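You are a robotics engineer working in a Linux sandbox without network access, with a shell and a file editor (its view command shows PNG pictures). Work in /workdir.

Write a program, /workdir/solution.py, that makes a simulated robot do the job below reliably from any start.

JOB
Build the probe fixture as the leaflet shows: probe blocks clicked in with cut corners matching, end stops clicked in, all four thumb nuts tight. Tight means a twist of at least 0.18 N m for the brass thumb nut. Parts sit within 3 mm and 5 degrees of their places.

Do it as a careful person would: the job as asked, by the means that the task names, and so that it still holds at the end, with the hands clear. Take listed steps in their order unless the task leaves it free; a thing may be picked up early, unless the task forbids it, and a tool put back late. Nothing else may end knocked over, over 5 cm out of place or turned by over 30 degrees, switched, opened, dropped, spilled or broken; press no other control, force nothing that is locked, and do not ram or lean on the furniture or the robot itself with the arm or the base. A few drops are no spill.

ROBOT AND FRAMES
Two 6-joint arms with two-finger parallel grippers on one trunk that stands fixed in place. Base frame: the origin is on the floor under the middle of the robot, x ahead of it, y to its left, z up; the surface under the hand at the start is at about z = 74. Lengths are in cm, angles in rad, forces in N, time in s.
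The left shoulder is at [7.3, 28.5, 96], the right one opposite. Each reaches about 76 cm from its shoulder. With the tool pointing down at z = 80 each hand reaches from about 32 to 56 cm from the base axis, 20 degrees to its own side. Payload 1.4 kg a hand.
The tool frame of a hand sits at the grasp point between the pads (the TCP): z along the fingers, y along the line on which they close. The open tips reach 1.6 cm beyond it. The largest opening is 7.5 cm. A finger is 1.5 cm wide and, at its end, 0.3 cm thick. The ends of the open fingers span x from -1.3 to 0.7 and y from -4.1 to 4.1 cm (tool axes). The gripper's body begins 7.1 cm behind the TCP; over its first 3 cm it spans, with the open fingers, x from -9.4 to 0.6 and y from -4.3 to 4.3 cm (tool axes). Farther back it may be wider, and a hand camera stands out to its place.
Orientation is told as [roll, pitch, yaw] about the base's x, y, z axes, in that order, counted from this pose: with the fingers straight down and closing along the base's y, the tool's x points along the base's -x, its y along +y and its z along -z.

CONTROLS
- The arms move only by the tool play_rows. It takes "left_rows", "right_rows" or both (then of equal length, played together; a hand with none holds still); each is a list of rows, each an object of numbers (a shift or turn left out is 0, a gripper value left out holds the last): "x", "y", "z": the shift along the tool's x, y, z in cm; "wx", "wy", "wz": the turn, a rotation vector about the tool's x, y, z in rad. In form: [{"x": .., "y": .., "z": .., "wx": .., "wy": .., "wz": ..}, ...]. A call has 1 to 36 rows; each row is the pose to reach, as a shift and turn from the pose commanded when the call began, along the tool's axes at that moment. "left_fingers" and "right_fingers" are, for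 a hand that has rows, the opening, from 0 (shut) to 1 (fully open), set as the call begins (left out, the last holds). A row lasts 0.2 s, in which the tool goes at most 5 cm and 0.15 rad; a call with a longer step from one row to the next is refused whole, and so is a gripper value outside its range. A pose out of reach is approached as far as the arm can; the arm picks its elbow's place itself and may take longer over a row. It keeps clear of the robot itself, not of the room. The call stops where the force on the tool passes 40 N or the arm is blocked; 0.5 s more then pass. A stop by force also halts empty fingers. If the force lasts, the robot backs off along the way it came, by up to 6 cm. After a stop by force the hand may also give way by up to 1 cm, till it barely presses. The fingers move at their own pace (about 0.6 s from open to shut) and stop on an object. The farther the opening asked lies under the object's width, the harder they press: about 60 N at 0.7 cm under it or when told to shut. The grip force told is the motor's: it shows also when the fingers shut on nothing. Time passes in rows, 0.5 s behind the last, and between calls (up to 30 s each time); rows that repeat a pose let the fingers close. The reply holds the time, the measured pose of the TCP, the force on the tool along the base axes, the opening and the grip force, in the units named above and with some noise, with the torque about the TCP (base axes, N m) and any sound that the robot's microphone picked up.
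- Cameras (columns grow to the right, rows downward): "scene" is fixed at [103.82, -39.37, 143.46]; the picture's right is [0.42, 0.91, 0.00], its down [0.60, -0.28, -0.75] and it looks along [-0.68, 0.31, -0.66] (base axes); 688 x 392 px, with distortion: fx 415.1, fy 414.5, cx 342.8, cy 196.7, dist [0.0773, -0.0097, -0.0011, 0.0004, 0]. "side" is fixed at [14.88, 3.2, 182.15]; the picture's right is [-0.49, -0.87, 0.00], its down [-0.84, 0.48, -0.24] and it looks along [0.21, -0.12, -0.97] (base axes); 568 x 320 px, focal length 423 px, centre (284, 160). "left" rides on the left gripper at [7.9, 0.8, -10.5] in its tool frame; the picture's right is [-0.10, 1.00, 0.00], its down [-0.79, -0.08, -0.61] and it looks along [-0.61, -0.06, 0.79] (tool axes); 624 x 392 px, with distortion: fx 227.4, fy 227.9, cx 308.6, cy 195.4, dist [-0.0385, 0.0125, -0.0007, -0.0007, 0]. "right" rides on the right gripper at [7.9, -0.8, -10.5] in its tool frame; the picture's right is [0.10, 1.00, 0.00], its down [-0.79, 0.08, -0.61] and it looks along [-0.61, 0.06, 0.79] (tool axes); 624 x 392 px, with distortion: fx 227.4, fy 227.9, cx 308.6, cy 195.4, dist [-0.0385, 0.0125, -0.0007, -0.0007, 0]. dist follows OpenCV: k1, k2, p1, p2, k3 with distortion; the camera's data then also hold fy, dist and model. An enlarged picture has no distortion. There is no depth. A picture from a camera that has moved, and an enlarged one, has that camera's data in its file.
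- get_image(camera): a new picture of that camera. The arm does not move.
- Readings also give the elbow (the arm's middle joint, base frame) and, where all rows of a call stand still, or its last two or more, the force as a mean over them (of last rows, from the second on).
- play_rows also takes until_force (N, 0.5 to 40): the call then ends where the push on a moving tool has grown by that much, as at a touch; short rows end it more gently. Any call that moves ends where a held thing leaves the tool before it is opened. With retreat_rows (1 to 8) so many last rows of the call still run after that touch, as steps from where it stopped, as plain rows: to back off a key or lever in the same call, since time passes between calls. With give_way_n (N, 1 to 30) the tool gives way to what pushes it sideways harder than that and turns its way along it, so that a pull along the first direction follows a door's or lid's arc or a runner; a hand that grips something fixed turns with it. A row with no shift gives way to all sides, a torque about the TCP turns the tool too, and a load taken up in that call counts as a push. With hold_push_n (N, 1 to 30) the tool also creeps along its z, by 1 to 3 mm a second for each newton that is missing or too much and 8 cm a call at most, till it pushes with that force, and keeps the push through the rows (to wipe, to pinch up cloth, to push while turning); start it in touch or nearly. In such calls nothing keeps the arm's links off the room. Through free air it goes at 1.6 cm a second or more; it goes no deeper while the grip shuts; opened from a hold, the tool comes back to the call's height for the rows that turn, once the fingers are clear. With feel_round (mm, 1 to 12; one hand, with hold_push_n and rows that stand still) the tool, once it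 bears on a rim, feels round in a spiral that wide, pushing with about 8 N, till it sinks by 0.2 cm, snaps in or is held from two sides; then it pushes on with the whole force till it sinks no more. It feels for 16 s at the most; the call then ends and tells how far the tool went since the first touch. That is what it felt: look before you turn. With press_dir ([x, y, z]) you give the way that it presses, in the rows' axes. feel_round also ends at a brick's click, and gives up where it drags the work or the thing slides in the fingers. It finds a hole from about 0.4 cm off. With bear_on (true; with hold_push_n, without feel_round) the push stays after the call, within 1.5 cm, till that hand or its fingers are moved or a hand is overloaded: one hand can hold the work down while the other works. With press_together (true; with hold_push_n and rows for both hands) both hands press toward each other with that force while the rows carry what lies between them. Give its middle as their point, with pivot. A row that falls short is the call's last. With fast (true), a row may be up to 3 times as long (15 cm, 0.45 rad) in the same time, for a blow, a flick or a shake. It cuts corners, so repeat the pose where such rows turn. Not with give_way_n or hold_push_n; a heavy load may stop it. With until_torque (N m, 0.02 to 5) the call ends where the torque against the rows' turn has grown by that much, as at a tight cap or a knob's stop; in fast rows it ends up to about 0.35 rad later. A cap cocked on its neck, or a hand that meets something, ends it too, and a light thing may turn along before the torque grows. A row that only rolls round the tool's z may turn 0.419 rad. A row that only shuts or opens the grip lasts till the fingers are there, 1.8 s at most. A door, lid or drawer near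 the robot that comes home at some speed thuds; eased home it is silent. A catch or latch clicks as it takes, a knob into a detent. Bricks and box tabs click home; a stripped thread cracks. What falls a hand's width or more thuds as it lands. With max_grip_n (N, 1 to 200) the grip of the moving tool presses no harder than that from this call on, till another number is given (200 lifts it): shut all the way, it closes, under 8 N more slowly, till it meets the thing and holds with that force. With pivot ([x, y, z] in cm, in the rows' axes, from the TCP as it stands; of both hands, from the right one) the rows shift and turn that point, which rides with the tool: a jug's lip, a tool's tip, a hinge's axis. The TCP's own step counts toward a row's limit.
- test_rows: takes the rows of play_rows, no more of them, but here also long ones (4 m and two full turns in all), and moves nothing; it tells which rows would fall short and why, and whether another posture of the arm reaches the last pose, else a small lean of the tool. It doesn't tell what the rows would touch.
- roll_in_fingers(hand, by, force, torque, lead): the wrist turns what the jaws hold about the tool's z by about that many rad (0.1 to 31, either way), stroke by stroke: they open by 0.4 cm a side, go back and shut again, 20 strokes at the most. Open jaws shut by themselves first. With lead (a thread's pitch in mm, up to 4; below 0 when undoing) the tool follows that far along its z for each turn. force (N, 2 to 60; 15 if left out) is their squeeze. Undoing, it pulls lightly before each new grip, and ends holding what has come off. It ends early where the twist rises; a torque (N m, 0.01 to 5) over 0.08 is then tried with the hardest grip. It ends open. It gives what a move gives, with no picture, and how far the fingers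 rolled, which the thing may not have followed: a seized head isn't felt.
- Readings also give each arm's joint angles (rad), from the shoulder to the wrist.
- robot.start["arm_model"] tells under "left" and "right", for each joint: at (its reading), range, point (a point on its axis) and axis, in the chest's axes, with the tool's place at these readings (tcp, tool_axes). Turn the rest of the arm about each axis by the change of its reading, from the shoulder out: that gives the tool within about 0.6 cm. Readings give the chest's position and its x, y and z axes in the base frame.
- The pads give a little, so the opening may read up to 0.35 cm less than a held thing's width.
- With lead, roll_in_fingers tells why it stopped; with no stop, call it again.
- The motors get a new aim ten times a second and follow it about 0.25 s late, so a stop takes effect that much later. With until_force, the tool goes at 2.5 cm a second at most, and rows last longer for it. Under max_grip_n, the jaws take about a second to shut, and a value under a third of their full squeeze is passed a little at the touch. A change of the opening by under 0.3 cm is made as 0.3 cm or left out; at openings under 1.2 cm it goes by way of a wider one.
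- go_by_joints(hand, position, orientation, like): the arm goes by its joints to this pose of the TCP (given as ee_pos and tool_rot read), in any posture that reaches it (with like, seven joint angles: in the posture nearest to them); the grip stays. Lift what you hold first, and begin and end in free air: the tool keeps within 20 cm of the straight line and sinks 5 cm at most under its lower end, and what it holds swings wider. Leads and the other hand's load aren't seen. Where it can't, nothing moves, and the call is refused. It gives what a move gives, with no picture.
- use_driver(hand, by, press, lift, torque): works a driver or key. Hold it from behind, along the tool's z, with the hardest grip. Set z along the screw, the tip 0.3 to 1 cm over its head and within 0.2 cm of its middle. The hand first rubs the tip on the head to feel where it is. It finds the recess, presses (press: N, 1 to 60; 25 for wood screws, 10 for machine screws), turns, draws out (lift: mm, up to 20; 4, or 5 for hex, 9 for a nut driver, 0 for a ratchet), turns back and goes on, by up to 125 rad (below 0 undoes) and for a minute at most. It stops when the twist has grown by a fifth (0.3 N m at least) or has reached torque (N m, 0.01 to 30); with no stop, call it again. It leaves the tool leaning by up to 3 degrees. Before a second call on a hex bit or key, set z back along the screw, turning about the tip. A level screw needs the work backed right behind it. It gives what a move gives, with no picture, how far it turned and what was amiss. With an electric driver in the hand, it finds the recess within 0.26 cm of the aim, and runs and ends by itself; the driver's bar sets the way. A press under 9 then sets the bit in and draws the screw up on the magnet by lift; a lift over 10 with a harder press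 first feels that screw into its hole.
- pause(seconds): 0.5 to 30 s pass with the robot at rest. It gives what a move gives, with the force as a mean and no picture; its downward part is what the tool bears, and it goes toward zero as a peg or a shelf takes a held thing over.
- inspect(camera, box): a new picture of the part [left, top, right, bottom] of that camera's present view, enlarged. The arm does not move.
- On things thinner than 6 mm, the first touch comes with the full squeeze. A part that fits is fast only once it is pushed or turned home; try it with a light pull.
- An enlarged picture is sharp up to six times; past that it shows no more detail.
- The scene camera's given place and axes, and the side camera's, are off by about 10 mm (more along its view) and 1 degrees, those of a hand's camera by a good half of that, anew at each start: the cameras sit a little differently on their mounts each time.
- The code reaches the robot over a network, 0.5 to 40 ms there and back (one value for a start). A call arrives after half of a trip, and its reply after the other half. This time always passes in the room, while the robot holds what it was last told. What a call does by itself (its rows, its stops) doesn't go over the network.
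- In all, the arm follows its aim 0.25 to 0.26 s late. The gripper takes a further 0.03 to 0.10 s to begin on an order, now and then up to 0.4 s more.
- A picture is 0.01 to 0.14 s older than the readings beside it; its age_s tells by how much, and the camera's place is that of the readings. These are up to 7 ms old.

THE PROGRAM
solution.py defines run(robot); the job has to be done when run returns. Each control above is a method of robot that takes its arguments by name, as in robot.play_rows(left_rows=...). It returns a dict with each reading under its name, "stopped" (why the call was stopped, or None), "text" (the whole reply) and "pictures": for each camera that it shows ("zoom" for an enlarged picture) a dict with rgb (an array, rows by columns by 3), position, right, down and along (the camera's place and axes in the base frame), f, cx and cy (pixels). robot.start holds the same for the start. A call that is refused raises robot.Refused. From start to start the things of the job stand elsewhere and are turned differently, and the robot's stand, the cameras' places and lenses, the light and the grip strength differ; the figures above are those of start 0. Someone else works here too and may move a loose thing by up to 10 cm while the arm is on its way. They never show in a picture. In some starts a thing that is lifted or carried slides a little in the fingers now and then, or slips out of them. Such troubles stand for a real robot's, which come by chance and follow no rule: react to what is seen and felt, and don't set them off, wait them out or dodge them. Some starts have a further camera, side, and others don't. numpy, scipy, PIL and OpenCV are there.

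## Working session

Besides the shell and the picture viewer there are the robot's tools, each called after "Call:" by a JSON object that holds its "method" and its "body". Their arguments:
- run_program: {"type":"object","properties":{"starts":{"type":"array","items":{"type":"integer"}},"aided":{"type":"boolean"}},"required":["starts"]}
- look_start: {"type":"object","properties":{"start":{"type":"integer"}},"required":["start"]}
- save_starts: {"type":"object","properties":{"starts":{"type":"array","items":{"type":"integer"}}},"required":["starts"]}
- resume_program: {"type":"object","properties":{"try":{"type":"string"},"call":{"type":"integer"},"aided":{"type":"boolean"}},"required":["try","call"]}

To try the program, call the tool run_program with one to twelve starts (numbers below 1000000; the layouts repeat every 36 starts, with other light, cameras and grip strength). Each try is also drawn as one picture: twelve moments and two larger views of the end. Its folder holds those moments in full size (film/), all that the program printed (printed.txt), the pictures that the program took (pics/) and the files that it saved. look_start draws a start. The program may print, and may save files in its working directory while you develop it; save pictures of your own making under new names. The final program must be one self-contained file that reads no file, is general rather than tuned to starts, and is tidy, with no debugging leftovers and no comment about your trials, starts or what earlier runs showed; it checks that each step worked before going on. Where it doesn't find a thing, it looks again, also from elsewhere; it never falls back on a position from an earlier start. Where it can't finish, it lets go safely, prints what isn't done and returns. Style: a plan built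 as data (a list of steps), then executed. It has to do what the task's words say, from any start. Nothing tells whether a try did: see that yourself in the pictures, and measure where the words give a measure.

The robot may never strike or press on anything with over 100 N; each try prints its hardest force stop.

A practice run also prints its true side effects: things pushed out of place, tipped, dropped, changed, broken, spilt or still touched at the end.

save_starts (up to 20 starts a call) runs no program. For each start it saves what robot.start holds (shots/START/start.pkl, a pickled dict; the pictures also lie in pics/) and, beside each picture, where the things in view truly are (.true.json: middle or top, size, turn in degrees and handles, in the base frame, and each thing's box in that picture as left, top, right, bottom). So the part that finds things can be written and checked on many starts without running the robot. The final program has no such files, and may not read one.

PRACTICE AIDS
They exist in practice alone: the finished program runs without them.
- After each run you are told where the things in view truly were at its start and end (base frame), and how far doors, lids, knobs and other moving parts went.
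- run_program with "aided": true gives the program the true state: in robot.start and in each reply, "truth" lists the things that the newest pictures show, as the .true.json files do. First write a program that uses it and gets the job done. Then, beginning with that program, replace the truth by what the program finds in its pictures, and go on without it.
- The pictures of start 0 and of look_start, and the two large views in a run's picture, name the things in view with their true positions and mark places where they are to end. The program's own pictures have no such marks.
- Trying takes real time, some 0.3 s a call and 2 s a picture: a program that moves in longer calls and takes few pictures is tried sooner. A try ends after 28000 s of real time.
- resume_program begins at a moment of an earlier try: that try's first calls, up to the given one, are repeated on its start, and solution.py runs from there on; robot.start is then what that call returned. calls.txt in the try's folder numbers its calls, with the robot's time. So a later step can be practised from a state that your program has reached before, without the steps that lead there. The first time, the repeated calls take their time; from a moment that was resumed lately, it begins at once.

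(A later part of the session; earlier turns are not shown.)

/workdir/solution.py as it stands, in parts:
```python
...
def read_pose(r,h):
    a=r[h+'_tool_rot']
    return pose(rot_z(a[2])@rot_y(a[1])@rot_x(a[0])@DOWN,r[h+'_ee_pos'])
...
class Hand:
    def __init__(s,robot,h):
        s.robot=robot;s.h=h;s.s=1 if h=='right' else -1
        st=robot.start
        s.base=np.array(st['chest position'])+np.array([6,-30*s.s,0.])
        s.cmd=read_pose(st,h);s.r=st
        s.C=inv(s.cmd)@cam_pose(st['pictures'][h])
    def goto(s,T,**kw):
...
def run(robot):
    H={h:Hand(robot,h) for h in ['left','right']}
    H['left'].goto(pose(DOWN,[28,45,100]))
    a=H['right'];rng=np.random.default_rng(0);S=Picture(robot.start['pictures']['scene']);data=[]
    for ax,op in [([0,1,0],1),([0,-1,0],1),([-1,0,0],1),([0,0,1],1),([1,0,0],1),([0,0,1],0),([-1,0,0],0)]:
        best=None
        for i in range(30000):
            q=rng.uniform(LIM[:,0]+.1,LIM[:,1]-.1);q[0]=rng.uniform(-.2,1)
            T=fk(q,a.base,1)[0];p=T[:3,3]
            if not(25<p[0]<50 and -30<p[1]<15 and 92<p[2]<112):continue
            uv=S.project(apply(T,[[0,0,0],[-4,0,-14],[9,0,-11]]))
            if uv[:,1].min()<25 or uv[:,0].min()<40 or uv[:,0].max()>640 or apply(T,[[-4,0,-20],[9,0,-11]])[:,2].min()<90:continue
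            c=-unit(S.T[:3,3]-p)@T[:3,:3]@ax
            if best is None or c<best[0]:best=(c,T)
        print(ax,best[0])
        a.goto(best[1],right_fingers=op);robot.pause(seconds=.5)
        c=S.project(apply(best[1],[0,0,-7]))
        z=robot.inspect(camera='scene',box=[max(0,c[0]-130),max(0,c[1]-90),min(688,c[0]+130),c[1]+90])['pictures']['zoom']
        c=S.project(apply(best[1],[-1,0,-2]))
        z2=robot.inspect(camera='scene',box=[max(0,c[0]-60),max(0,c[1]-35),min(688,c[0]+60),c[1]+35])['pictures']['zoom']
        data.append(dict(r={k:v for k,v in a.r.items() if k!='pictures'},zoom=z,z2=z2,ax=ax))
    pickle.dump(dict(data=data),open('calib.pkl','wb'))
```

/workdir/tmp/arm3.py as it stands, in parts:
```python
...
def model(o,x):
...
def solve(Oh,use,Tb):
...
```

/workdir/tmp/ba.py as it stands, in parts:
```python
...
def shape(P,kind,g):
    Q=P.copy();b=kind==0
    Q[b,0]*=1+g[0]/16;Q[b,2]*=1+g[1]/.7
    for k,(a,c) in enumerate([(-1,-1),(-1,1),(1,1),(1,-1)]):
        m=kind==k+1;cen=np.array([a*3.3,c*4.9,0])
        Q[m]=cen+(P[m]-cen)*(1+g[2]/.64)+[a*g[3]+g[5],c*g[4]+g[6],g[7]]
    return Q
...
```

View /workdir/tmp/a.png

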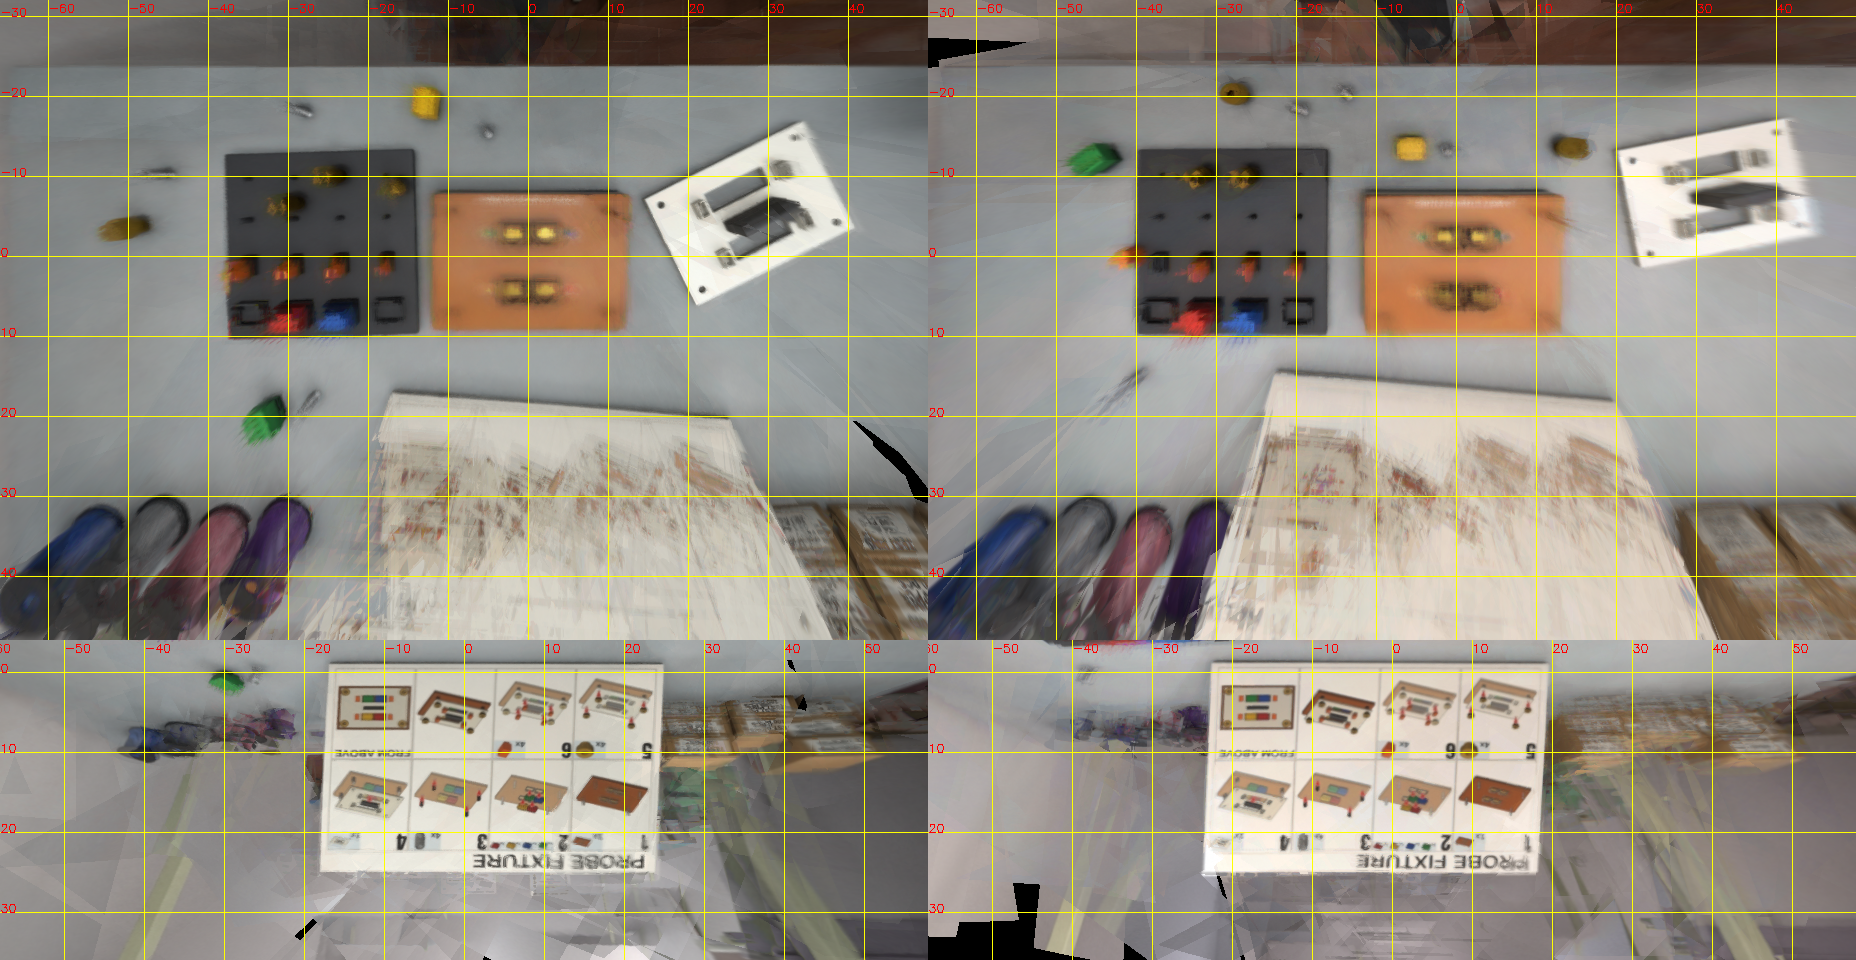

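```bash
cd /workdir; mkdir -p old; mv src/k?.py old/
cat > src/a_geometry.py <<'E'
"""Builds the probe fixture: probe blocks, springs, floating plate, thumb nuts, end stops.

All work is done in the frame of the fixture's base board: origin on the table under the board's
middle, x away from the robot, y to its left, z up; lengths in cm.  Each arm calibrates itself
against the board with its hand camera, finds the parts by fitting their shapes to pictures, and
plans grasps (with regrasps on the table where needed) against a height map of the workplace.
"""
import math
from dataclasses import dataclass, field

import cv2
import numpy as np
from scipy.spatial.transform import Rotation

cv2.setNumThreads(1)

# ---------------------------------------------------------------- geometry

UP = np.array([0.0, 0.0, 1.0])
TOOL_DOWN = np.diag([-1.0, 1.0, -1.0])
DEG = math.pi / 180


class Trouble(Exception):
    """A step did not work out; it may be tried again."""


def norm(v):
    return np.linalg.norm(v, axis=-1)


def unit(v):
    v = np.asarray(v, float)
    return v / (norm(v)[..., None] + 1e-12)


def rot(v):
    return cv2.Rodrigues(np.asarray(v, float).reshape(3, 1))[0]


def rotvec(R):
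    return Rotation.from_matrix(R).as_rotvec()


def axis_rot(axis, angle):
    """Rotation about a coordinate axis (0, 1, 2); the angle may be an array."""
    angle = np.asarray(angle, float)
    i, j = (axis + 1) % 3, (axis + 2) % 3
    R = np.zeros(angle.shape + (3, 3))
    R[..., axis, axis] = 1
    R[..., i, i] = R[..., j, j] = np.cos(angle)
    R[..., j, i] = np.sin(angle)
    R[..., i, j] = -R[..., j, i]
    return R


def rot_x(angle):
    return axis_rot(0, angle)


def rot_y(angle):
    return axis_rot(1, angle)


def rot_z(angle):
    return axis_rot(2, angle)


def pose(R=None, p=(0.0, 0.0, 0.0)):
    R, p = np.eye(3) if R is None else np.asarray(R), np.asarray(p, float)
    T = np.zeros(np.broadcast_shapes(R.shape[:-2], p.shape[:-1]) + (4, 4))
    T[..., :3, :3], T[..., :3, 3], T[..., 3, 3] = R, p, 1
    return T


def shift(x=0.0, y=0.0, z=0.0):
    return pose(None, (x, y, z))


def inv(T):
    Rt = np.swapaxes(T[..., :3, :3], -1, -2)
    return pose(Rt, -(Rt @ T[..., :3, 3:])[..., 0])


def apply(T, points):
    points = np.asarray(points, float)
    if T.ndim > 2:
        return points @ np.swapaxes(T[..., :3, :3], -1, -2) + T[..., None, :3, 3]
    return points @ T[:3, :3].T + T[:3, 3]


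def motion(x):
    """The pose for a shift and a rotation vector."""
    return pose(rot(x[3:]), x[:3])


def six(T):
    """The shift and rotation vector of a pose."""
    return np.r_[T[:3, 3], rotvec(T[:3, :3])]


def about(point, R):
    """The motion that turns by R about a point."""
    return pose(R, point - (R @ np.asarray(point, float)))


def turn_between(a, b):
    """The smallest rotation that takes direction a to direction b."""
    a, b = unit(a), unit(b)
    return rot(unit(np.cross(a, b)) * math.acos(np.clip(a @ b, -1, 1)))


def tilt_of(T):
    return math.acos(np.clip(T[2, 2], -1, 1))


def yaw_of(T):
    return math.atan2(T[1, 0], T[0, 0])


def box(size_x, size_y, z0, z1, at=(0.0, 0.0)):
    corners = ((-1, -1), (1, -1), (1, 1), (-1, 1))
    return np.array([[at[0] + a * size_x / 2, at[1] + b * size_y / 2, z] for z in (z0, z1) for a, b in corners])


def ring(radius, z, at=(0.0, 0.0), n=32):
    t = np.arange(n) * 2 * math.pi / n
    return np.c_[at[0] + radius * np.cos(t), at[1] + radius * np.sin(t), np.full(n, z)]


def cylinder(radius, z0, z1, at=(0.0, 0.0), n=32):
    return np.r_[ring(radius, z0, at, n), ring(radius, z1, at, n)]

E
cat > src/c_vision.py <<'E'

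# ---------------------------------------------------------------- pictures and shape fitting

def sample(image, uv):
    uv = np.asarray(uv, np.float32)
    grid = uv[None] if uv.ndim == 2 else uv
    out = cv2.remap(image, grid[..., 0], grid[..., 1], cv2.INTER_LINEAR, borderMode=cv2.BORDER_REPLICATE)
    return out[0] if uv.ndim == 2 else out


def camera_pose(data):
    u, _, v = np.linalg.svd(np.array([data["right"], data["down"], data["along"]], float).T)
    return pose(u @ v, data["position"])


def disc(radius):
    size = 2 * max(int(round(radius)), 0) + 1
    return cv2.getStructuringElement(cv2.MORPH_ELLIPSE, (size, size))


class Picture:
    """An undistorted picture, its camera's pose T, and the pixels that the gripper hides."""

    def __init__(self, data, T):
        self.rgb, self.T = data["rgb"], T
        self.f, self.centre = data["f"], np.array([data["cx"], data["cy"]]) - 0.5
        self.size = np.array(self.rgb.shape[1::-1])
        self.hidden = np.zeros(self.rgb.shape[:2], np.uint8)
        self.channels = {}

    def project(self, points):
        c = apply(inv(self.T), points)
        return c[..., :2] / np.maximum(c[..., 2:], 0.5) * self.f + self.centre

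    def depth(self, points):
        return apply(inv(self.T), points)[..., 2]

    def rays(self, uv):
        xy = (np.asarray(uv, float) - self.centre) / self.f
        return np.concatenate([xy, np.ones_like(xy[..., :1])], -1) @ self.T[:3, :3].T

    def on_plane(self, uv, z):
        d = self.rays(uv)
        return self.T[:3, 3] + d * ((z - self.T[2, 3]) / np.minimum(d[..., 2:], -1e-3))

    def inside(self, uv, border=2):
        return ((uv > border) & (uv < self.size - 1 - border)).all(-1)

    def paint(self, solids, grow=0.0, mask=None):
        """Mask of the outlines of convex solids, grown by so many pixels."""
        mask = np.zeros_like(self.hidden) if mask is None else mask
        for solid in solids:
            solid = solid[self.depth(solid) > 1.0]
            if len(solid) > 2:
                hull = cv2.convexHull((np.clip(self.project(solid), -6000, 6000) * 8).astype(np.int32))
                cv2.fillConvexPoly(mask, hull, 1, cv2.LINE_8, 3)
                if grow >= 0.5:
                    cv2.polylines(mask, [hull], True, 1, int(2 * grow), cv2.LINE_8, 3)
        return mask

    def channel(self, name):
        """A picture that is about 1 on things of the named colour and 0 elsewhere."""
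        if name not in self.channels:
            if name == "rgb":
                self.channels[name] = cv2.GaussianBlur(self.rgb.astype(np.float32), (0, 0), 0.7)
            else:
                r, g, b = cv2.split(self.channel("rgb"))
                self.channels[name] = CHANNELS[name](r, g, b, np.maximum(np.maximum(r, g), b)).astype(np.float32)
        return self.channels[name]


def ramp(x, low, high):
    return np.clip((x - low) / (high - low), 0, 1)


CHANNELS = {
    "board": lambda r, g, b, v: ramp((r - b) / (v + 20), 0.03, 0.33) * ramp((r - g) / (v + 20), 0.03, 0.14),
    "orange": lambda r, g, b, v: ramp((r - b) / (v + 20), 0.10, 0.45) * ramp((r - g) / (v + 20), 0.08, 0.22)
    * ramp((g - b) / (v + 20), 0.04, 0.11),
    "red": lambda r, g, b, v: ramp((r - g) / (v + 20), 0.10, 0.40) * ramp((g - b) / (v + 20), 0.14, 0.07),
    "green": lambda r, g, b, v: ramp((g - np.maximum(r, b * 0.9)) / (v + 20), 0.07, 0.24),
    "blue": lambda r, g, b, v: ramp((b - (r + g) / 2) / (v + 20), 0.14, 0.34),
    "yellow": lambda r, g, b, v: ramp((g - b) / (v + 20), 0.07, 0.32) * ramp((g - r) / (v + 20), 0.14, 0.04)
    * ramp((g - b + 3) / (np.abs(r - b) + 6), 0.42, 0.55),
    "light": lambda r, g, b, v: np.minimum(np.minimum(r, g), b) / 120,
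    "dark": lambda r, g, b, v: -np.log(v + 15) * 1.5,
}


@dataclass
class Contour:
    """Points on a model edge with their directions; the named channel is high on their inner side."""
    points: np.ndarray
    directions: np.ndarray
    channel: str = None
    rounding: float = 0.0
    max_reach: float = 1e3
    least: float = 0.2


def outline(pic, T, solid, channel, step=5.0, **options):
    """The contour of a convex solid (given in the frame T) as the picture's camera sees it."""
    c = apply(inv(pic.T) @ T, solid)
    xy = c[:, :2] / np.maximum(c[:, 2:], 0.5) * pic.f
    i = cv2.convexHull(xy.astype(np.float32), returnPoints=False, clockwise=False)[:, 0]
    return chain(pic, T, solid[i], solid[np.roll(i, -1)], channel, step, **options)


def chain(pic, T, starts, ends, channel, step=5.0, **options):
    """The contour along straight pieces."""
    depth = np.maximum(pic.depth(apply(T, (starts + ends) / 2)), 8.0)
    length = norm(ends - starts) * pic.f / depth + 1e-9
    total = np.r_[0, np.cumsum(length)]
    n = int(np.clip(total[-1] / step, 14, 300))
    t = (np.arange(n) + 0.5) * total[-1] / n
    k = np.searchsorted(total, t) - 1
    along = ends[k] - starts[k]
    return Contour(starts[k] + along * ((t - total[k]) / length[k])[:, None], unit(along), channel, **options)


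def peak(profile, weight):
    """Index (with fraction) and height of each row's weighted maximum."""
    k = np.argmax((profile * weight)[:, 1:-1], 1) + 1
    rows = np.arange(len(k))
    a, b, c = profile[rows, k - 1], profile[rows, k], profile[rows, k + 1]
    return k + np.clip(0.5 * (a - c) / np.minimum(a - 2 * b + c, -1e-6), -1, 1), b


def find_edges(pic, T, contour, reach, hidden):
    """Seeks the picture's edges across a contour: points, normals, places found, seen, found."""
    world = apply(T, contour.points)
    uv, depth = pic.project(world), pic.depth(world)
    tangent = unit(pic.project(world + 0.01 * contour.directions @ T[:3, :3].T) - uv)
    normal = np.c_[tangent[:, 1], -tangent[:, 0]]
    bulge = normal * (contour.rounding * pic.f / np.maximum(depth, 1))[:, None]
    uv = uv + bulge
    pace = max(0.5, reach / 12)

    def profile(image, at, offsets):
        grid = at[:, None] + normal[:, None] * offsets[None, :, None]
        return sum(sample(image, grid + tangent[:, None] * k) for k in (-1.5, 0, 1.5)) / 3

    def colour_edge(at, offsets, weight):
        p = profile(pic.channel("rgb"), at, np.r_[offsets[0] - 0.5, offsets, offsets[-1] + 0.5])
        k, height = peak(norm(p[:, 2:] - p[:, :-2]), weight)
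        return at + normal * (offsets[0] + 0.5 * k)[:, None], height

    if contour.channel:
        offsets = np.arange(-reach - 4 * pace, reach + 4.01 * pace, pace)
        p = profile(pic.channel(contour.channel), uv, offsets)
        offsets = offsets[3:-3]
        k, height = peak(p[:, :-6] + p[:, 1:-5] - p[:, 5:-1] - p[:, 6:], 1 - 0.35 * (offsets / reach) ** 2)
        edge, found = uv + normal * (offsets[0] + pace * k)[:, None], height > 2 * contour.least
        if reach < 6:
            offsets = np.arange(-2, 2.01, 0.5)
            edge = colour_edge(edge, offsets, 1 - 0.12 * offsets ** 2)[0]
    else:
        offsets = np.arange(-reach - 0.5, reach + 0.51, 0.5)
        edge, height = colour_edge(uv, offsets, 1 - 0.3 * (offsets / reach) ** 2)
        found = height > 5
    seen = pic.inside(uv) & (depth > 4) & (sample(hidden, uv) == 0)
    return contour.points, normal, edge - bulge, seen, seen & found & pic.inside(edge) & (sample(hidden, edge) == 0)


@dataclass
class Fit:
    T: np.ndarray
    information: np.ndarray
    matched: float
    count: int


def fit_pose(pics, contours, T, spread, reaches, hidden=None, centre=None):
    """Moves the pose T till the model's contours lie on the pictures' edges.

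    spread holds the prior's deviations about `centre` (T if left out) in the model's axes,
    reaches the search distances in pixels, one a round.
    """
    centre = T if centre is None else centre
    prior = np.diag(1 / np.square(spread)) if np.ndim(spread) == 1 else spread
    hidden = hidden or [pic.hidden for pic in pics]
    information, matched, count = np.zeros((6, 6)), 0.0, 0
    for reach in reaches:
        edges, seen = [], 0
        for pic, mask in zip(pics, hidden):
            for contour in contours(pic, T):
                if reach <= contour.max_reach:
                    points, normal, edge, visible, found = find_edges(pic, T, contour, reach, mask)
                    edges.append((pic, points[found], normal[found], edge[found]))
                    seen += visible.sum() if contour.channel else found.sum()
        if sum(len(e[1]) for e in edges) < 8:
            return Fit(T, np.zeros((6, 6)), 0.0, 0)
        for scale in (reach / 2, reach / 4, reach / 5):
            rows, errors = [], []
            for pic, points, normal, edge in edges:
                M = inv(pic.T) @ T
                c = apply(M, points)
                xy = c[:, :2] / c[:, 2:]
                errors.append(((xy * pic.f + pic.centre - edge) * normal).sum(1))
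                slope = (np.c_[normal, -(normal * xy).sum(1)] * pic.f / c[:, 2:]) @ M[:3, :3]
                rows.append(np.c_[slope, np.cross(points, slope)])
            J, error, scale = np.concatenate(rows), np.concatenate(errors), max(scale, 0.6)
            weight = 1 / (1 + (error / scale) ** 2) ** 2 / (1.5 * scale) ** 2
            information = (J.T * weight) @ J
            step = np.linalg.solve(information + prior, -J.T @ (weight * error) - prior @ six(inv(centre) @ T))
            T = T @ motion(step)
        count = int((np.abs(error + J @ step) < 1.3).sum())
        matched = count / max(seen, 1)
    return Fit(T, information, matched, count)

E
cat > src/d_arm.py <<'E'

# ---------------------------------------------------------------- the arms

SHOULDER, UPPER_ARM, FOREARM, FOREARM_BEND, WRIST_LINK = 2.0, 26.4, 25.224, 0.24017, 7.39
WRIST_TO_TCP = np.array([4.40, 0.0, 16.64])
REAL_JOINTS = [0, 1, 3, 4, 5, 6]
MAX_OPENING = 7.5
ROW_KEYS = ("x", "y", "z", "wx", "wy", "wz")


def forward(q, side):
    """Tool pose, joint places and joint axes in the arm's own frame; q may hold many postures."""
    q = np.asarray(q, float)
    plane = rot_z(side * q[..., 0])
    pitch = np.cumsum(q[..., 1:4], -1)
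    shoulder = SHOULDER * plane[..., 0]
    elbow = shoulder + UPPER_ARM * (plane @ rot_y(pitch[..., 0]))[..., 2]
    wrist = elbow + FOREARM * (plane @ rot_y(pitch[..., 1] - FOREARM_BEND))[..., 2]
    link = plane @ rot_y(pitch[..., 2])
    centre = wrist + WRIST_LINK * link[..., 2]
    hand = link @ rot_x(side * (q[..., 4] - math.pi / 2))
    R = hand @ rot_z(side * q[..., 5])
    places = np.stack([0 * shoulder, shoulder, elbow, wrist, centre, centre], -2)
    axes = np.stack([side * plane[..., 2]] + [plane[..., 1]] * 3 + [side * hand[..., 0], side * hand[..., 2]], -2)
    return pose(R, centre + R @ WRIST_TO_TCP), places, axes


def inverse(T, side):
    """Joint angles for tool poses in the arm's own frame; NaN where out of reach."""
    R = T[..., :3, :3]
    centre = T[..., :3, 3] - R @ WRIST_TO_TCP
    heading = np.arctan2(centre[..., 1], centre[..., 0])
    local = rot_z(-heading) @ R
    swing = -np.arcsin(np.clip(local[..., 1, 2], -1, 1))
    pitch = np.arctan2(local[..., 0, 2], local[..., 2, 2]) % (2 * math.pi)
    rest = rot_x(-swing) @ rot_y(-pitch) @ local
    out = norm(centre[..., :2]) - SHOULDER - WRIST_LINK * np.sin(pitch)
    up = centre[..., 2] - WRIST_LINK * np.cos(pitch)
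    cosine = (out ** 2 + up ** 2 - UPPER_ARM ** 2 - FOREARM ** 2) / (2 * UPPER_ARM * FOREARM)
    bend = np.arccos(np.where(np.abs(cosine) < 1, cosine, np.nan))
    lean = np.arctan2(out, up) - np.arctan2(FOREARM * np.sin(bend), UPPER_ARM + FOREARM * np.cos(bend))
    elbow = bend + FOREARM_BEND
    return np.stack([side * heading, lean, elbow, pitch - lean - elbow, side * swing + math.pi / 2,
                     side * np.arctan2(rest[..., 1, 0], rest[..., 0, 0])], -1)


def gravity_torques(T, places, axes):
    """Rough joint torques (N m) of the links' weight."""
    hand = T[..., :3, 3] + T[..., :3, :3] @ np.array([-3.8, 0.0, -11.7])
    middles = (places[..., 1:4, :] + places[..., 2:5, :]) / 2
    links = [(1.2, middles[..., 0, :], 2), (1.0, middles[..., 1, :], 3), (0.45, middles[..., 2, :], 4), (1.2, hand, 6)]
    torque = np.zeros(axes.shape[:-1])
    for mass, middle, borne_by in links:
        lever = middle[..., None, :] - places[..., :borne_by, :]
        torque[..., :borne_by] += 0.098 * mass * np.cross(axes[..., :borne_by, :], -lever)[..., 2]
    return torque


class ArmModel:
    """Turns joint readings into true poses, and learns how from sights of the board and the fingertips."""

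    MOUNT, EYE, OFFSET, SAG, PLAY = (slice(6 * i, 6 * i + 6) for i in range(5))
    SPREAD = np.r_[3.0, 3.0, 2.0, 0.6 * DEG, 1.0 * DEG, 6 * DEG,
                   0.5, 0.5, 0.9, 0.6 * DEG, 0.6 * DEG, 0.6 * DEG,
                   np.array([1e-3, 0.7, 0.7, 2.5, 2.5, 2.5]) * DEG,
                   np.array([1e-3, 0.05, 0.1, 0.25, 0.4, 0.2]) * DEG,
                   np.array([1e-3, 1e-3, 1e-3, 0.2, 0.15, 0.15]) * DEG]
    SCATTER = np.diag(np.square([0.04, 0.04, 0.04, 0.1 * DEG, 0.1 * DEG, 0.1 * DEG]))

    def __init__(self, side, mount, eye):
        self.side, self.told_mount, self.told_eye = side, mount, eye
        self.sights, self.tips = [], []
        self.covariance = np.diag(self.SPREAD ** 2)
        self.set(np.zeros(30))

    def set(self, x):
        self.x = x
        self.mount, self.eye = self.told_mount @ motion(x[self.MOUNT]), self.told_eye @ motion(x[self.EYE])

    def bend(self, q):
        torque = gravity_torques(*forward(q, self.side))
        return self.x[self.OFFSET] + self.x[self.SAG] * torque + self.x[self.PLAY] * np.tanh(torque / 0.08)

    def tool(self, q):
        return self.mount @ forward(q + self.bend(q), self.side)[0]

    def joints(self, T):
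        """The readings at which the tool truly is at T."""
        q = inverse(inv(self.mount) @ T, self.side)
        return q - self.bend(q - self.x[self.OFFSET])

    def camera_slopes(self, q):
        """Camera poses, and how each parameter moves them (about the board's origin, in its axes)."""
        torque = gravity_torques(*forward(q, self.side))
        T, places, axes = forward(q + self.bend(q), self.side)
        camera = self.mount @ T @ self.eye

        def twists(frame):
            R, p = frame[..., :3, :3], frame[..., :3, 3]
            turn = np.concatenate([np.cross(p[..., None], R, axis=-2), R], -2)
            return np.concatenate([np.concatenate([R, 0 * R], -2), turn], -1)

        axes = axes @ self.mount[:3, :3].T
        joint = np.swapaxes(np.concatenate([np.cross(apply(self.mount, places), axes), axes], -1), -1, -2)
        blocks = [np.broadcast_to(twists(self.mount), joint.shape), twists(camera), joint,
                  joint * torque[..., None, :], joint * np.tanh(torque / 0.08)[..., None, :]]
        return camera, np.concatenate(blocks, -1)

    def doubt(self, q):
        """Covariance of the board's pose as it will appear to the camera at q."""
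        J = self.camera_slopes(q)[1]
        return J @ self.covariance @ J.T + self.SCATTER

    def add_sight(self, q, camera, information):
        weight = np.linalg.solve(np.eye(6) + information @ self.SCATTER, information)
        self.sights.append((q, camera, weight))
        self.learn()

    def add_tip(self, place, ray):
        self.tips.append((place, ray))

    def learn(self):
        for _ in range(3):
            A, b = np.diag(self.SPREAD ** -2), -self.x / self.SPREAD ** 2
            if self.sights:
                q, seen, weight = (np.array(column) for column in zip(*self.sights))
                camera, J = self.camera_slopes(q)
                E = camera @ inv(seen)
                error = np.c_[E[:, :3, 3], rotvec(E[:, :3, :3])]
                misfit = np.einsum("ni,nij,nj->n", error, weight, error)
                JW = np.swapaxes(J, 1, 2) @ weight / (1 + misfit / (12 + 2 * np.median(misfit)))[:, None, None]
                A, b = A + (JW @ J).sum(0), b - (JW @ error[..., None]).sum(0)[:, 0]
            for place, ray in self.tips:
                c = apply(inv(self.eye), place)
                slope = np.c_[np.eye(2), -c[:2] / c[2]] / c[2] / TIP_NOISE
                J = np.c_[-slope, np.cross(slope, c)]
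                A[self.EYE, self.EYE] += J.T @ J
                b[self.EYE] -= J.T @ (c[:2] / c[2] - ray) / TIP_NOISE
            self.covariance = np.linalg.inv(A)
            self.set(self.x + self.covariance @ b)


TIP_NOISE = 0.0008


def eased(steps):
    """Fractions of a way, one a row, that start and end gently; no step exceeds 1 / steps."""
    if steps <= 0.3:
        return np.ones(1)
    n = int(math.ceil(1.25 * steps + 1.5))
    while True:
        t = (np.arange(n) + 0.5) / n
        speed = np.minimum(1, np.minimum(t * n / 1.6, (1 - t) * n / 2.6))
        if speed.max() / speed.sum() * steps <= 1:
            return np.cumsum(speed) / speed.sum()
        n += 1


class Arm:
    """One arm with its gripper and camera.  Poses are true ones, in the board's frame."""

    def __init__(self, robot, name, world_from_base):
        self.robot, self.name, self.side = robot, name, 1 if name == "right" else -1
        start = robot.start
        layout = start["arm_model"][name]
        self.root = shift(*(np.array(start["chest position"]) + [*layout["point"][0][:2], layout["point"][1][2]]))
        self.limits = np.array(layout["range"])[REAL_JOINTS]
        self.take(start)
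        self.lens = {k: v for k, v in start["pictures"][name].items() if k != "rgb"}
        self.frame = np.array(start["pictures"][name]["rgb"].shape[1::-1])
        eye = inv(self.root @ self.read) @ camera_pose(self.lens)
        self.model = ArmModel(self.side, world_from_base @ self.root, eye)
        self.aim = self.read
        self.correction = np.eye(4)

    def take(self, reply):
        """Stores a reply's readings."""
        self.reply = reply
        roll, pitch, yaw = reply[self.name + "_tool_rot"]
        R = rot_z(yaw) @ rot_y(pitch) @ rot_x(roll) @ TOOL_DOWN
        self.read = inv(self.root) @ pose(R, reply[self.name + "_ee_pos"])
        q, coarse = inverse(self.read, self.side), np.array(reply[self.name + "_joint angles"])[REAL_JOINTS]
        self.q = q if np.abs(q - coarse).max() < 0.02 else coarse
        self.width = reply[self.name + "_gripper_width"]
        self.force = np.array(reply.get(self.name + "_mean force", reply[self.name + "_force"]))

    @property
    def tool(self):
        return self.correction @ self.model.tool(self.q)

    @property
    def camera(self):
        return self.tool @ self.model.eye

    def joints(self, T):
        return self.model.joints(inv(self.correction) @ T)

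    def slack(self, q):
        """How far postures stay from the joints' ends and from the stretched elbow; below 0 if unusable."""
        slack = np.minimum((q - self.limits[:, 0]).min(-1), (self.limits[:, 1] - q).min(-1))
        return np.nan_to_num(np.minimum(slack, (q[..., 2] - FOREARM_BEND - 0.1) / 2), nan=-1.0)

    def play(self, aims, opening=None, **options):
        """Sends the motors through these aims, one a row.  Returns why it stopped, if it did."""
        for first in range(0, len(aims), 36):
            part = aims[first:first + 36]
            rows = [dict(zip(ROW_KEYS, six(inv(self.aim) @ T).round(5).tolist())) for T in part]
            if opening is not None:
                options[self.name + "_fingers"] = float(np.clip(opening / MAX_OPENING, 0, 1))
            self.take(self.robot.play_rows(**{self.name + "_rows": rows}, **options))
            self.aim = part[-1]
            if self.reply["stopped"] or "hold_push_n" in options:
                self.aim = self.read
                return self.reply["stopped"]
        return None

    def rows_through(self, postures, speed=1.0):
        """Timed aims along the joint-space line through the postures, starting from the present aim."""
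        start = inverse(self.aim, self.side)
        way = np.array([self.q if np.isnan(start).any() else start, *postures])
        fine = np.concatenate([np.linspace(a, b, 12, endpoint=False) for a, b in zip(way, way[1:])] + [way[-1:]])
        T = forward(fine, self.side)[0]
        steps = inv(T[:-1]) @ T[1:]
        cost = np.maximum(norm(steps[:, :3, 3]) / 4.5, norm(rotvec(steps[:, :3, :3])) / 0.135) / speed
        total = np.r_[0, np.cumsum(cost + 1e-9)]
        marks = eased(total[-1]) * total[-1]
        return forward(np.stack([np.interp(marks, total, column) for column in fine.T], -1), self.side)[0]

    def look(self, points=None, border=6.0, max_zoom=6.0):
        """A picture from the hand camera, enlarged to the points (the whole view if left out)."""
        low, high = np.zeros(2), self.frame.astype(float)
        if points is not None:
            c = apply(inv(self.camera), points)
            xy = np.clip(c[:, :2] / np.maximum(c[:, 2:], 1.0), -1.6, 1.6)
            r2 = (xy ** 2).sum(1, keepdims=True)
            xy = xy * (1 + self.lens["dist"][0] * r2 + self.lens["dist"][1] * r2 ** 2)
            uv = xy * self.lens["f"] + [self.lens["cx"], self.lens["cy"]]
            a, b = np.clip(uv.min(0) - border, low, high), np.clip(uv.max(0) + border, low, high)
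            half = np.maximum((b - a) / 2, self.frame / max_zoom / 2.4)
            middle = np.clip((a + b) / 2, half, high - half)
            low, high = middle - half, middle + half
        data = self.robot.inspect(camera=self.name, box=[round(float(v), 1) for v in (*low, *high)])["pictures"]["zoom"]
        pic = Picture(data, self.camera)
        pic.paint([apply(self.tool, solid) for solid in gripper_solids(self.width)],
                  pic.f * (0.008 if self.model.tips else 0.09), pic.hidden)
        return pic

E
cat > src/b_shapes.py <<'E'

# ---------------------------------------------------------------- shapes of the kit and the gripper

BOARD_TOP = 1.6
BOARD = box(16.0, 23.0, BOARD_TOP - 0.6, BOARD_TOP)
DOTS = [(-3.3, -4.9), (-3.3, 4.9), (3.3, -4.9), (3.3, 4.9)]

# A finger's sections from its end back: z, rear x, front x, thickness.
FINGER = np.array([[1.6, -0.9, 0.65, 0.3], [0.0, -2.55, 0.65, 0.55], [-2.0, -4.6, 0.65, 0.9],
                   [-4.1, -7.4, 0.65, 1.6], [-4.7, -9.55, 0.65, 1.9], [-7.1, -9.55, 0.65, 2.25]])


def gripper_solids(width):
    """Convex pieces of the gripper in the tool's frame."""
    pieces = [box(10.4, max(8.8, width + 4.6), -9.0, -5.9, (-4.4, 0))]
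    for side in (-1, 1):
        sections = [[[x, side * (width / 2 + t), z] for x in (rear, front) for t in (0, thick)]
                    for z, rear, front, thick in FINGER]
        pieces += [np.array(a + b) for a, b in zip(sections, sections[1:])]
    return pieces

E
cat > build.sh <<'E'
#!/bin/bash
# build.sh [experiment files...]
cd /workdir; cat src/[a-z]_*.py "$@" > solution.py; python3 -m py_compile solution.py
E
chmod +x build.sh
cat > exp/prec.py <<'E'
import pickle
def run(robot):
    np.set_printoptions(precision=2,suppress=True,linewidth=200)
    a=Arm(robot,'right',np.eye(4));l=Arm(robot,'left',np.eye(4))
    l.play(l.rows_through([l.joints(pose(TOOL_DOWN,[28,45,100]))]))
    p=a.look();print(p.f,p.centre,p.size)
    rng=np.random.default_rng(0)
    def err(q):
        E=six(inv(forward(q,1)[0])@a.read);return np.r_[E[:3]*10,E[3:]/DEG]
    R={}
    for i in range(24):
        while True:
            T=pose(rot_z(rng.uniform(-1,1.5))@rot_y(-rng.uniform(0,.6))@TOOL_DOWN,[rng.uniform(35,52),rng.uniform(-30,0),rng.uniform(84,88)])
            q=a.joints(T)
            if a.slack(q)>.1:break
        mode=i%4;G=forward(q,1)[0]
        a.aim=a.aim
        a.play(a.rows_through([q]));L=[err(q)];print(mode,'dq',(a.q-q)/DEG,end=' ')
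        for k in range(4):
            d=inv(a.read)@G;N=a.aim@d
            if mode==0:a.play([N])
            if mode==1:a.play([a.aim@motion(six(d)*.6)]*2)
            if mode==2:a.play([a.aim]*2)
            if mode==3:
                qa=inverse(a.aim@motion(six(d)*(.6 if k else 0)),1)
                a.play(forward(np.array([qa+s*np.array([.004,.004,.004,.008,.008,.008]) for s in (1,-.8,.6,-.4,.2,0)]),1)[0])
            L.append(err(q))
        L=np.array(L);print(norm(L[:,:3]),norm(L[:,3:]))
E
./build.sh exp/prec.py
```

```text
(no output)
```

Call:
{"method": "run_program", "body": {"starts": [21,1]}}

```text
start 21: the program ran to its end; ended at 166 s after 122 calls; force stops 0; side effects: none; picture: runs/010_start21/film.png
truly, at the start (base frame, cm): white floating plate middle [37.6, 28.2, 75.3], turned 6.0 degrees; steel spring middle [62.2, -31.2, 75.3], turned -172.0 degrees; steel spring middle [55.8, -30.3, 75.3], turned -112.0 degrees; steel spring middle [26.2, -8.8, 75.3], turned -50.0 degrees; steel spring middle [27.8, -47.1, 75.3], turned -31.0 degrees; red probe block middle [46.0, -32.3, 76.3], turned -90.0 degrees; yellow probe block middle [23.2, -0.1, 75.5], turned -102.0 degrees; blue probe block middle [46.0, -26.8, 76.3], turned -90.0 degrees; green probe block middle [33.3, -47.3, 75.5], turned -35.0 degrees; brass thumb nut middle [27.1, -14.7, 75.0], turned -72.0 degrees; orange end stop middle [40.2, -21.3, 75.8], turned -90.0 degrees; brass thumb nut middle [32.5, -25.9, 75.7], turned 122.0 degrees; orange end stop middle [40.2, -26.8, 75.8], turned -90.0 degrees; brass thumb nut middle [29.8, -32.3, 75.7], turned -90.0 degrees; orange end stop middle [40.2, -32.3, 75.8], turned -90.0 degrees; brass thumb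 nut middle [41.3, -50.0, 75.0], turned 70.0 degrees
truly, at the end (base frame, cm): white floating plate middle [37.6, 28.2, 75.3], turned 6.0 degrees; steel spring middle [62.2, -31.2, 75.3], turned -172.0 degrees; steel spring middle [55.8, -30.3, 75.3], turned -112.0 degrees; steel spring middle [26.2, -8.8, 75.3], turned -50.0 degrees; steel spring middle [27.8, -47.1, 75.3], turned -31.0 degrees; red probe block middle [46.0, -32.3, 76.3], turned -90.0 degrees; yellow probe block middle [23.2, -0.1, 75.5], turned -102.0 degrees; blue probe block middle [46.0, -26.8, 76.3], turned -90.0 degrees; green probe block middle [33.3, -47.3, 75.5], turned -35.0 degrees; brass thumb nut middle [27.1, -14.7, 75.0], turned -72.0 degrees; orange end stop middle [40.2, -21.3, 75.8], turned -90.0 degrees; brass thumb nut middle [32.5, -25.9, 75.7], turned 122.0 degrees; orange end stop middle [40.2, -26.8, 75.8], turned -90.0 degrees; brass thumb nut middle [29.8, -32.3, 75.7], turned -90.0 degrees; orange end stop middle [40.2, -32.3, 75.8], turned -90.0 degrees; brass thumb nut middle [41.3, -50.0, 75.0], turned 70.0 degrees
220.8 [307.3 192.6] [624 388]
0 dq [-0.15 -0.14 -0.01  0.07  0.24  0.51] [1.4  0.86 0.36 0.24 1.29] [0.7  0.26 0.26 0.37 0.34]
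1 dq [-0.03 -0.13 -0.27  0.26  0.47  0.33] [2.5  2.22 0.73 0.54 0.65] [0.59 0.16 0.25 0.18 0.18]
2 dq [ 0.06 -0.54  0.26 -0.2  -0.17  0.04] [2.92 3.22 3.22 3.18 3.19] [0.51 0.58 0.67 0.67 0.67]
3 dq [-0.15  0.36 -0.15  0.29 -0.18 -0.14] [2.36 1.2  0.56 0.69 1.09] [0.57 0.3  0.07 0.29 0.11]
0 dq [-0.23 -0.85  1.04 -0.67  0.19 -0.22] [3.12 1.03 1.24 0.68 1.57] [0.51 0.11 0.14 0.41 0.26]
1 dq [-0.16  0.37  0.13  0.05 -0.26  0.31] [4.29 3.05 1.14 1.53 0.44] [0.67 0.39 0.32 0.38 0.26]
2 dq [-0.1   0.03  0.36 -0.58  0.31  0.19] [2.18 2.26 2.26 2.26 2.21] [0.48 0.48 0.48 0.48 0.48]
3 dq [ 0.14 -0.88  1.09 -0.59 -0.25 -0.18] [3.34 4.17 1.3  2.26 2.75] [0.54 0.56 0.18 0.26 0.21]
0 dq [ 0.16  0.44 -0.18  0.07  0.2   0.14] [2.27 1.61 1.22 0.96 1.53] [0.37 0.43 0.31 0.38 0.37]
1 dq [ 0.15  0.16  0.5  -0.44  0.16  0.33] [3.42 1.66 0.99 0.61 2.18] [0.35 0.35 0.26 0.26 0.13]
2 dq [ 0.04 -0.72  0.89 -0.39 -0.22 -0.51] [2.12 2.39 2.36 2.36 2.3 ] [0.66 0.66 0.66 0.69 0.69]
3 dq [-0.34  0.21  0.3  -0.16 -0.32 -0.11] [3.6  1.69 1.37 1.97 1.99] [0.5  0.23 0.24 0.15 0.16]
0 dq [-0.35  0.2  -0.06  0.06  0.13  0.31] [2.5  1.42 1.5  0.75 1.68] [0.7  0.26 0.16 0.31 0.32]
1 dq [ 0.16 -0.08 -0.19  0.08  0.4   0.34] [1.67 0.62 1.24 1.22 1.51] [0.45 0.22 0.27 0.13 0.28]
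2 dq [-0.21  0.55 -0.12  0.14 -0.31 -0.21] [4.01 4.94 4.81 4.81 4.82] [0.61 0.65 0.65 0.65 0.65]
3 dq [ 0.25 -0.27 -0.02 -0.02  0.02 -0.09] [3.48 1.76 1.57 1.01 1.73] [0.44 0.16 0.3  0.21 0.27]
0 dq [ 0.15  0.75 -0.55  0.48  0.2   0.2 ] [3.4  1.25 1.83 2.9  1.72] [0.73 0.18 0.53 0.32 0.34]
1 dq [ 0.2   0.34 -0.07  0.18  0.35  0.17] [2.75 1.64 1.31 1.28 0.61] [0.58 0.31 0.31 0.28 0.17]
2 dq [-0.1   0.2  -0.01  0.12  0.16  0.03] [1.95 2.09 2.09 2.02 2.02] [0.4 0.5 0.5 0.5 0.5]
3 dq [ 0.11 -0.74  0.72 -0.39 -0.29 -0.11] [3.01 1.32 1.86 1.59 0.71] [0.57 0.15 0.21 0.27 0.32]
0 dq [-0.08 -0.5   0.54 -0.34 -0.15  0.55] [1.37 0.66 0.67 0.65 1.74] [0.71 0.11 0.24 0.18 0.32]
1 dq [-0.07  0.48  0.09 -0.31 -0.06 -0.05] [3.21 1.71 0.82 0.82 0.37] [0.27 0.15 0.16 0.16 0.15]
2 dq [ 0.16 -0.3   0.18 -0.02  0.57 -0.31] [1.75 1.89 1.89 1.88 1.88] [0.72 0.72 0.72 0.72 0.72]
3 dq [ 0.18  0.05  0.03  0.17 -0.26 -0.11] [2.08 1.62 1.34 1.85 0.91] [0.52 0.29 0.3  0.15 0.21]

start 1: the program ran to its end; ended at 166 s after 122 calls; force stops 0; side effects: none; picture: runs/010_start1/film.png
truly, at the start (base frame, cm): white floating plate middle [48.4, 24.8, 75.3], turned 117.0 degrees; steel spring middle [69.5, -27.4, 75.3], turned 116.0 degrees; steel spring middle [36.2, -36.0, 75.3], turned 96.0 degrees; steel spring middle [46.3, -19.6, 76.0], turned -13.0 degrees; steel spring middle [53.2, -44.8, 75.3], turned -180.0 degrees; red probe block middle [61.0, -32.3, 76.3], turned -90.0 degrees; yellow probe block middle [38.8, -11.7, 75.5], turned 1.0 degrees; blue probe block middle [61.0, -26.8, 76.3], turned -90.0 degrees; green probe block middle [65.3, -45.9, 75.5], turned -161.0 degrees; brass thumb nut middle [42.2, 0.6, 75.0], turned -161.0 degrees; orange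 end stop middle [55.2, -21.3, 75.8], turned -90.0 degrees; brass thumb nut middle [44.8, -26.7, 75.7], turned -90.0 degrees; orange end stop middle [55.2, -26.8, 75.8], turned -90.0 degrees; brass thumb nut middle [44.8, -32.2, 75.7], turned -90.0 degrees; orange end stop middle [55.2, -32.3, 75.8], turned -90.0 degrees; brass thumb nut middle [38.8, -43.1, 75.0], turned 62.0 degrees
truly, at the end (base frame, cm): white floating plate middle [48.4, 24.8, 75.3], turned 117.0 degrees; steel spring middle [69.5, -27.4, 75.3], turned 116.0 degrees; steel spring middle [36.2, -36.0, 75.3], turned 96.0 degrees; steel spring middle [46.3, -19.6, 76.0], turned -13.0 degrees; steel spring middle [53.2, -44.8, 75.3], turned -180.0 degrees; red probe block middle [61.0, -32.3, 76.3], turned -90.0 degrees; yellow probe block middle [38.8, -11.7, 75.5], turned 1.0 degrees; blue probe block middle [61.0, -26.8, 76.3], turned -90.0 degrees; green probe block middle [65.3, -45.9, 75.5], turned -161.0 degrees; brass thumb nut middle [42.2, 0.6, 75.0], turned -161.0 degrees; orange end stop middle [55.2, -21.3, 75.8], turned -90.0 degrees; brass thumb nut middle [44.8, -26.7, 75.7], turned -90.0 degrees; orange end stop middle [55.2, -26.8, 75.8], turned -90.0 degrees; brass thumb nut middle [44.8, -32.2, 75.7], turned -90.0 degrees; orange end stop middle [55.2, -32.3, 75.8], turned -90.0 degrees; brass thumb nut middle [38.8, -43.1, 75.0], turned 62.0 degrees
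220.8 [307.3 192.6] [624 388]
0 dq [ 0.28 -0.18 -0.12 -0.03  0.31  0.21] [1.87 1.21 0.33 0.17 0.71] [0.41 0.25 0.2  0.27 0.57]
1 dq [-0.08 -0.33  0.16  0.05  0.31  0.32] [2.26 0.5  0.31 0.32 0.32] [0.51 0.15 0.15 0.15 0.15]
2 dq [ 0.11 -0.77  0.92 -0.74 -0.23  0.15] [2.16 2.18 2.18 2.11 2.11] [0.64 0.64 0.64 0.64 0.64]
3 dq [-0.21  0.36 -0.2   0.28 -0.32 -0.21] [2.06 2.04 0.78 1.48 0.33] [0.57 0.33 0.17 0.21 0.15]
0 dq [-0.09 -0.34  0.21 -0.09  0.38 -0.12] [2.38 1.17 0.15 0.58 0.57] [0.44 0.14 0.23 0.2  0.24]
1 dq [-0.16  0.55 -0.37  0.35 -0.32  0.22] [3.14 3.04 0.93 2.08 1.85] [0.62 0.51 0.36 0.25 0.25]
2 dq [-0.1   0.3   0.04 -0.41  0.38  0.41] [2.6  2.66 2.6  2.6  2.6 ] [0.65 0.65 0.65 0.65 0.65]
3 dq [ 0.21 -0.53  0.33 -0.29 -0.04 -0.37] [3.73 3.56 3.59 1.02 2.37] [0.7  0.25 0.26 0.19 0.19]
0 dq [ 0.27  0.52 -0.37  0.28  0.24  0.24] [2.41 1.1  0.84 0.85 0.51] [0.48 0.17 0.17 0.16 0.24]
1 dq [ 0.23  0.5   0.19 -0.3   0.27  0.39] [4.17 0.57 0.76 0.86 0.79] [0.53 0.21 0.11 0.11 0.11]
2 dq [ 0.15 -0.79  1.02 -0.63 -0.15 -0.44] [2.15 2.27 2.23 2.17 2.17] [0.76 0.76 0.76 0.76 0.76]
3 dq [-0.23  0.37 -0.24  0.16 -0.38 -0.41] [1.91 1.61 0.1  1.69 1.71] [0.53 0.23 0.1  0.18 0.14]
0 dq [-0.05  0.26 -0.01 -0.05  0.37  0.21] [2.01 1.26 0.46 0.42 1.82] [0.5  0.27 0.17 0.17 0.44]
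1 dq [ 0.17 -0.97  1.25 -0.82  0.33  0.08] [2.32 1.08 1.04 0.46 0.35] [0.63 0.3  0.22 0.35 0.28]
2 dq [-0.08  0.42 -0.13  0.3  -0.07 -0.19] [3.27 3.45 3.45 3.38 3.38] [0.61 0.61 0.61 0.61 0.61]
3 dq [ 0.12 -0.49  0.44 -0.35 -0.41 -0.44] [3.16 2.91 2.52 4.19 2.41] [0.77 0.29 0.27 0.47 0.25]
0 dq [ 0.26  0.32  0.07 -0.02  0.43  0.34] [3.04 0.9  0.78 1.81 1.77] [0.54 0.23 0.23 0.25 0.4 ]
1 dq [ 0.04  0.18  0.25 -0.18  0.05  0.02] [2.64 1.61 0.52 0.51 0.51] [0.26 0.36 0.15 0.2  0.2 ]
2 dq [-0.04  0.05  0.09  0.17  0.06 -0.02] [1.67 1.77 1.82 1.82 1.82] [0.31 0.31 0.31 0.31 0.31]
3 dq [ 0.15 -0.66  0.64 -0.44 -0.13 -0.29] [2.54 1.65 0.83 0.47 1.17] [0.68 0.13 0.28 0.15 0.26]
0 dq [-0.11 -0.59  0.56 -0.33 -0.18  0.17] [1.79 0.36 0.41 0.41 1.71] [0.49 0.19 0.28 0.42 0.62]
1 dq [ 0.03  0.34 -0.22  0.37 -0.11 -0.4 ] [1.91 1.12 1.13 0.93 1.83] [0.73 0.15 0.15 0.17 0.32]
2 dq [ 0.2  -0.78  0.85 -0.53  0.21 -0.15] [2.78 2.93 2.93 2.91 2.91] [0.59 0.58 0.58 0.58 0.59]
3 dq [ 0.43  0.21 -0.27  0.55  0.15  0.08] [2.27 2.   0.89 0.4  0.39] [0.57 0.24 0.21 0.14 0.13]
```

```bash
cd /workdir; cat > exp/prec.py <<'E'
import pickle
def run(robot):
    np.set_printoptions(precision=2,suppress=True,linewidth=200)
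    a=Arm(robot,'right',np.eye(4));l=Arm(robot,'left',np.eye(4))
    l.play(l.rows_through([l.joints(pose(TOOL_DOWN,[28,45,100]))]))
    rng=np.random.default_rng(0);log=[];G=[]
    def rnd():
        while True:
            T=pose(rot_z(rng.uniform(-1,1.5))@rot_y(-rng.uniform(0,.6))@TOOL_DOWN,[rng.uniform(35,52),rng.uniform(-30,0),rng.uniform(84,88)])
            if a.slack(a.joints(T))>.15:return T
    for i in range(8):
        T=rnd();q0=a.q
        a.play(a.rows_through([a.joints(T)]));log.append((0,inverse(a.aim,1),q0,a.q))
        for k in range(12):
            q0=a.q;c=inverse(a.aim,1)+rng.normal(0,.25,6)*DEG
            n=1+2*(i%2)
            a.play(forward(np.linspace(inverse(a.aim,1),c,n+1)[1:],1)[0]);log.append((n,c,q0,a.q))
    pickle.dump(log,open('log.pkl','wb'))
    for i in range(4):
        T=rnd();o=[]
        for k in range(5):
            t=a.reply['t']
            a.take(robot.go_by_joints(hand='right',position=T[:3,3].tolist(),orientation=Rotation.from_matrix(T[:3,:3]@TOOL_DOWN).as_euler('xyz').tolist()))
            E=six(inv(T)@a.root@a.read);o.append([norm(E[:3])*10,norm(E[3:])/DEG,a.reply['t']-t])
            T=T@shift(*rng.normal(0,.12,3))
        print(np.array(o).T.round(1).tolist())
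E
./build.sh exp/prec.py
```

```text
(no output)
```

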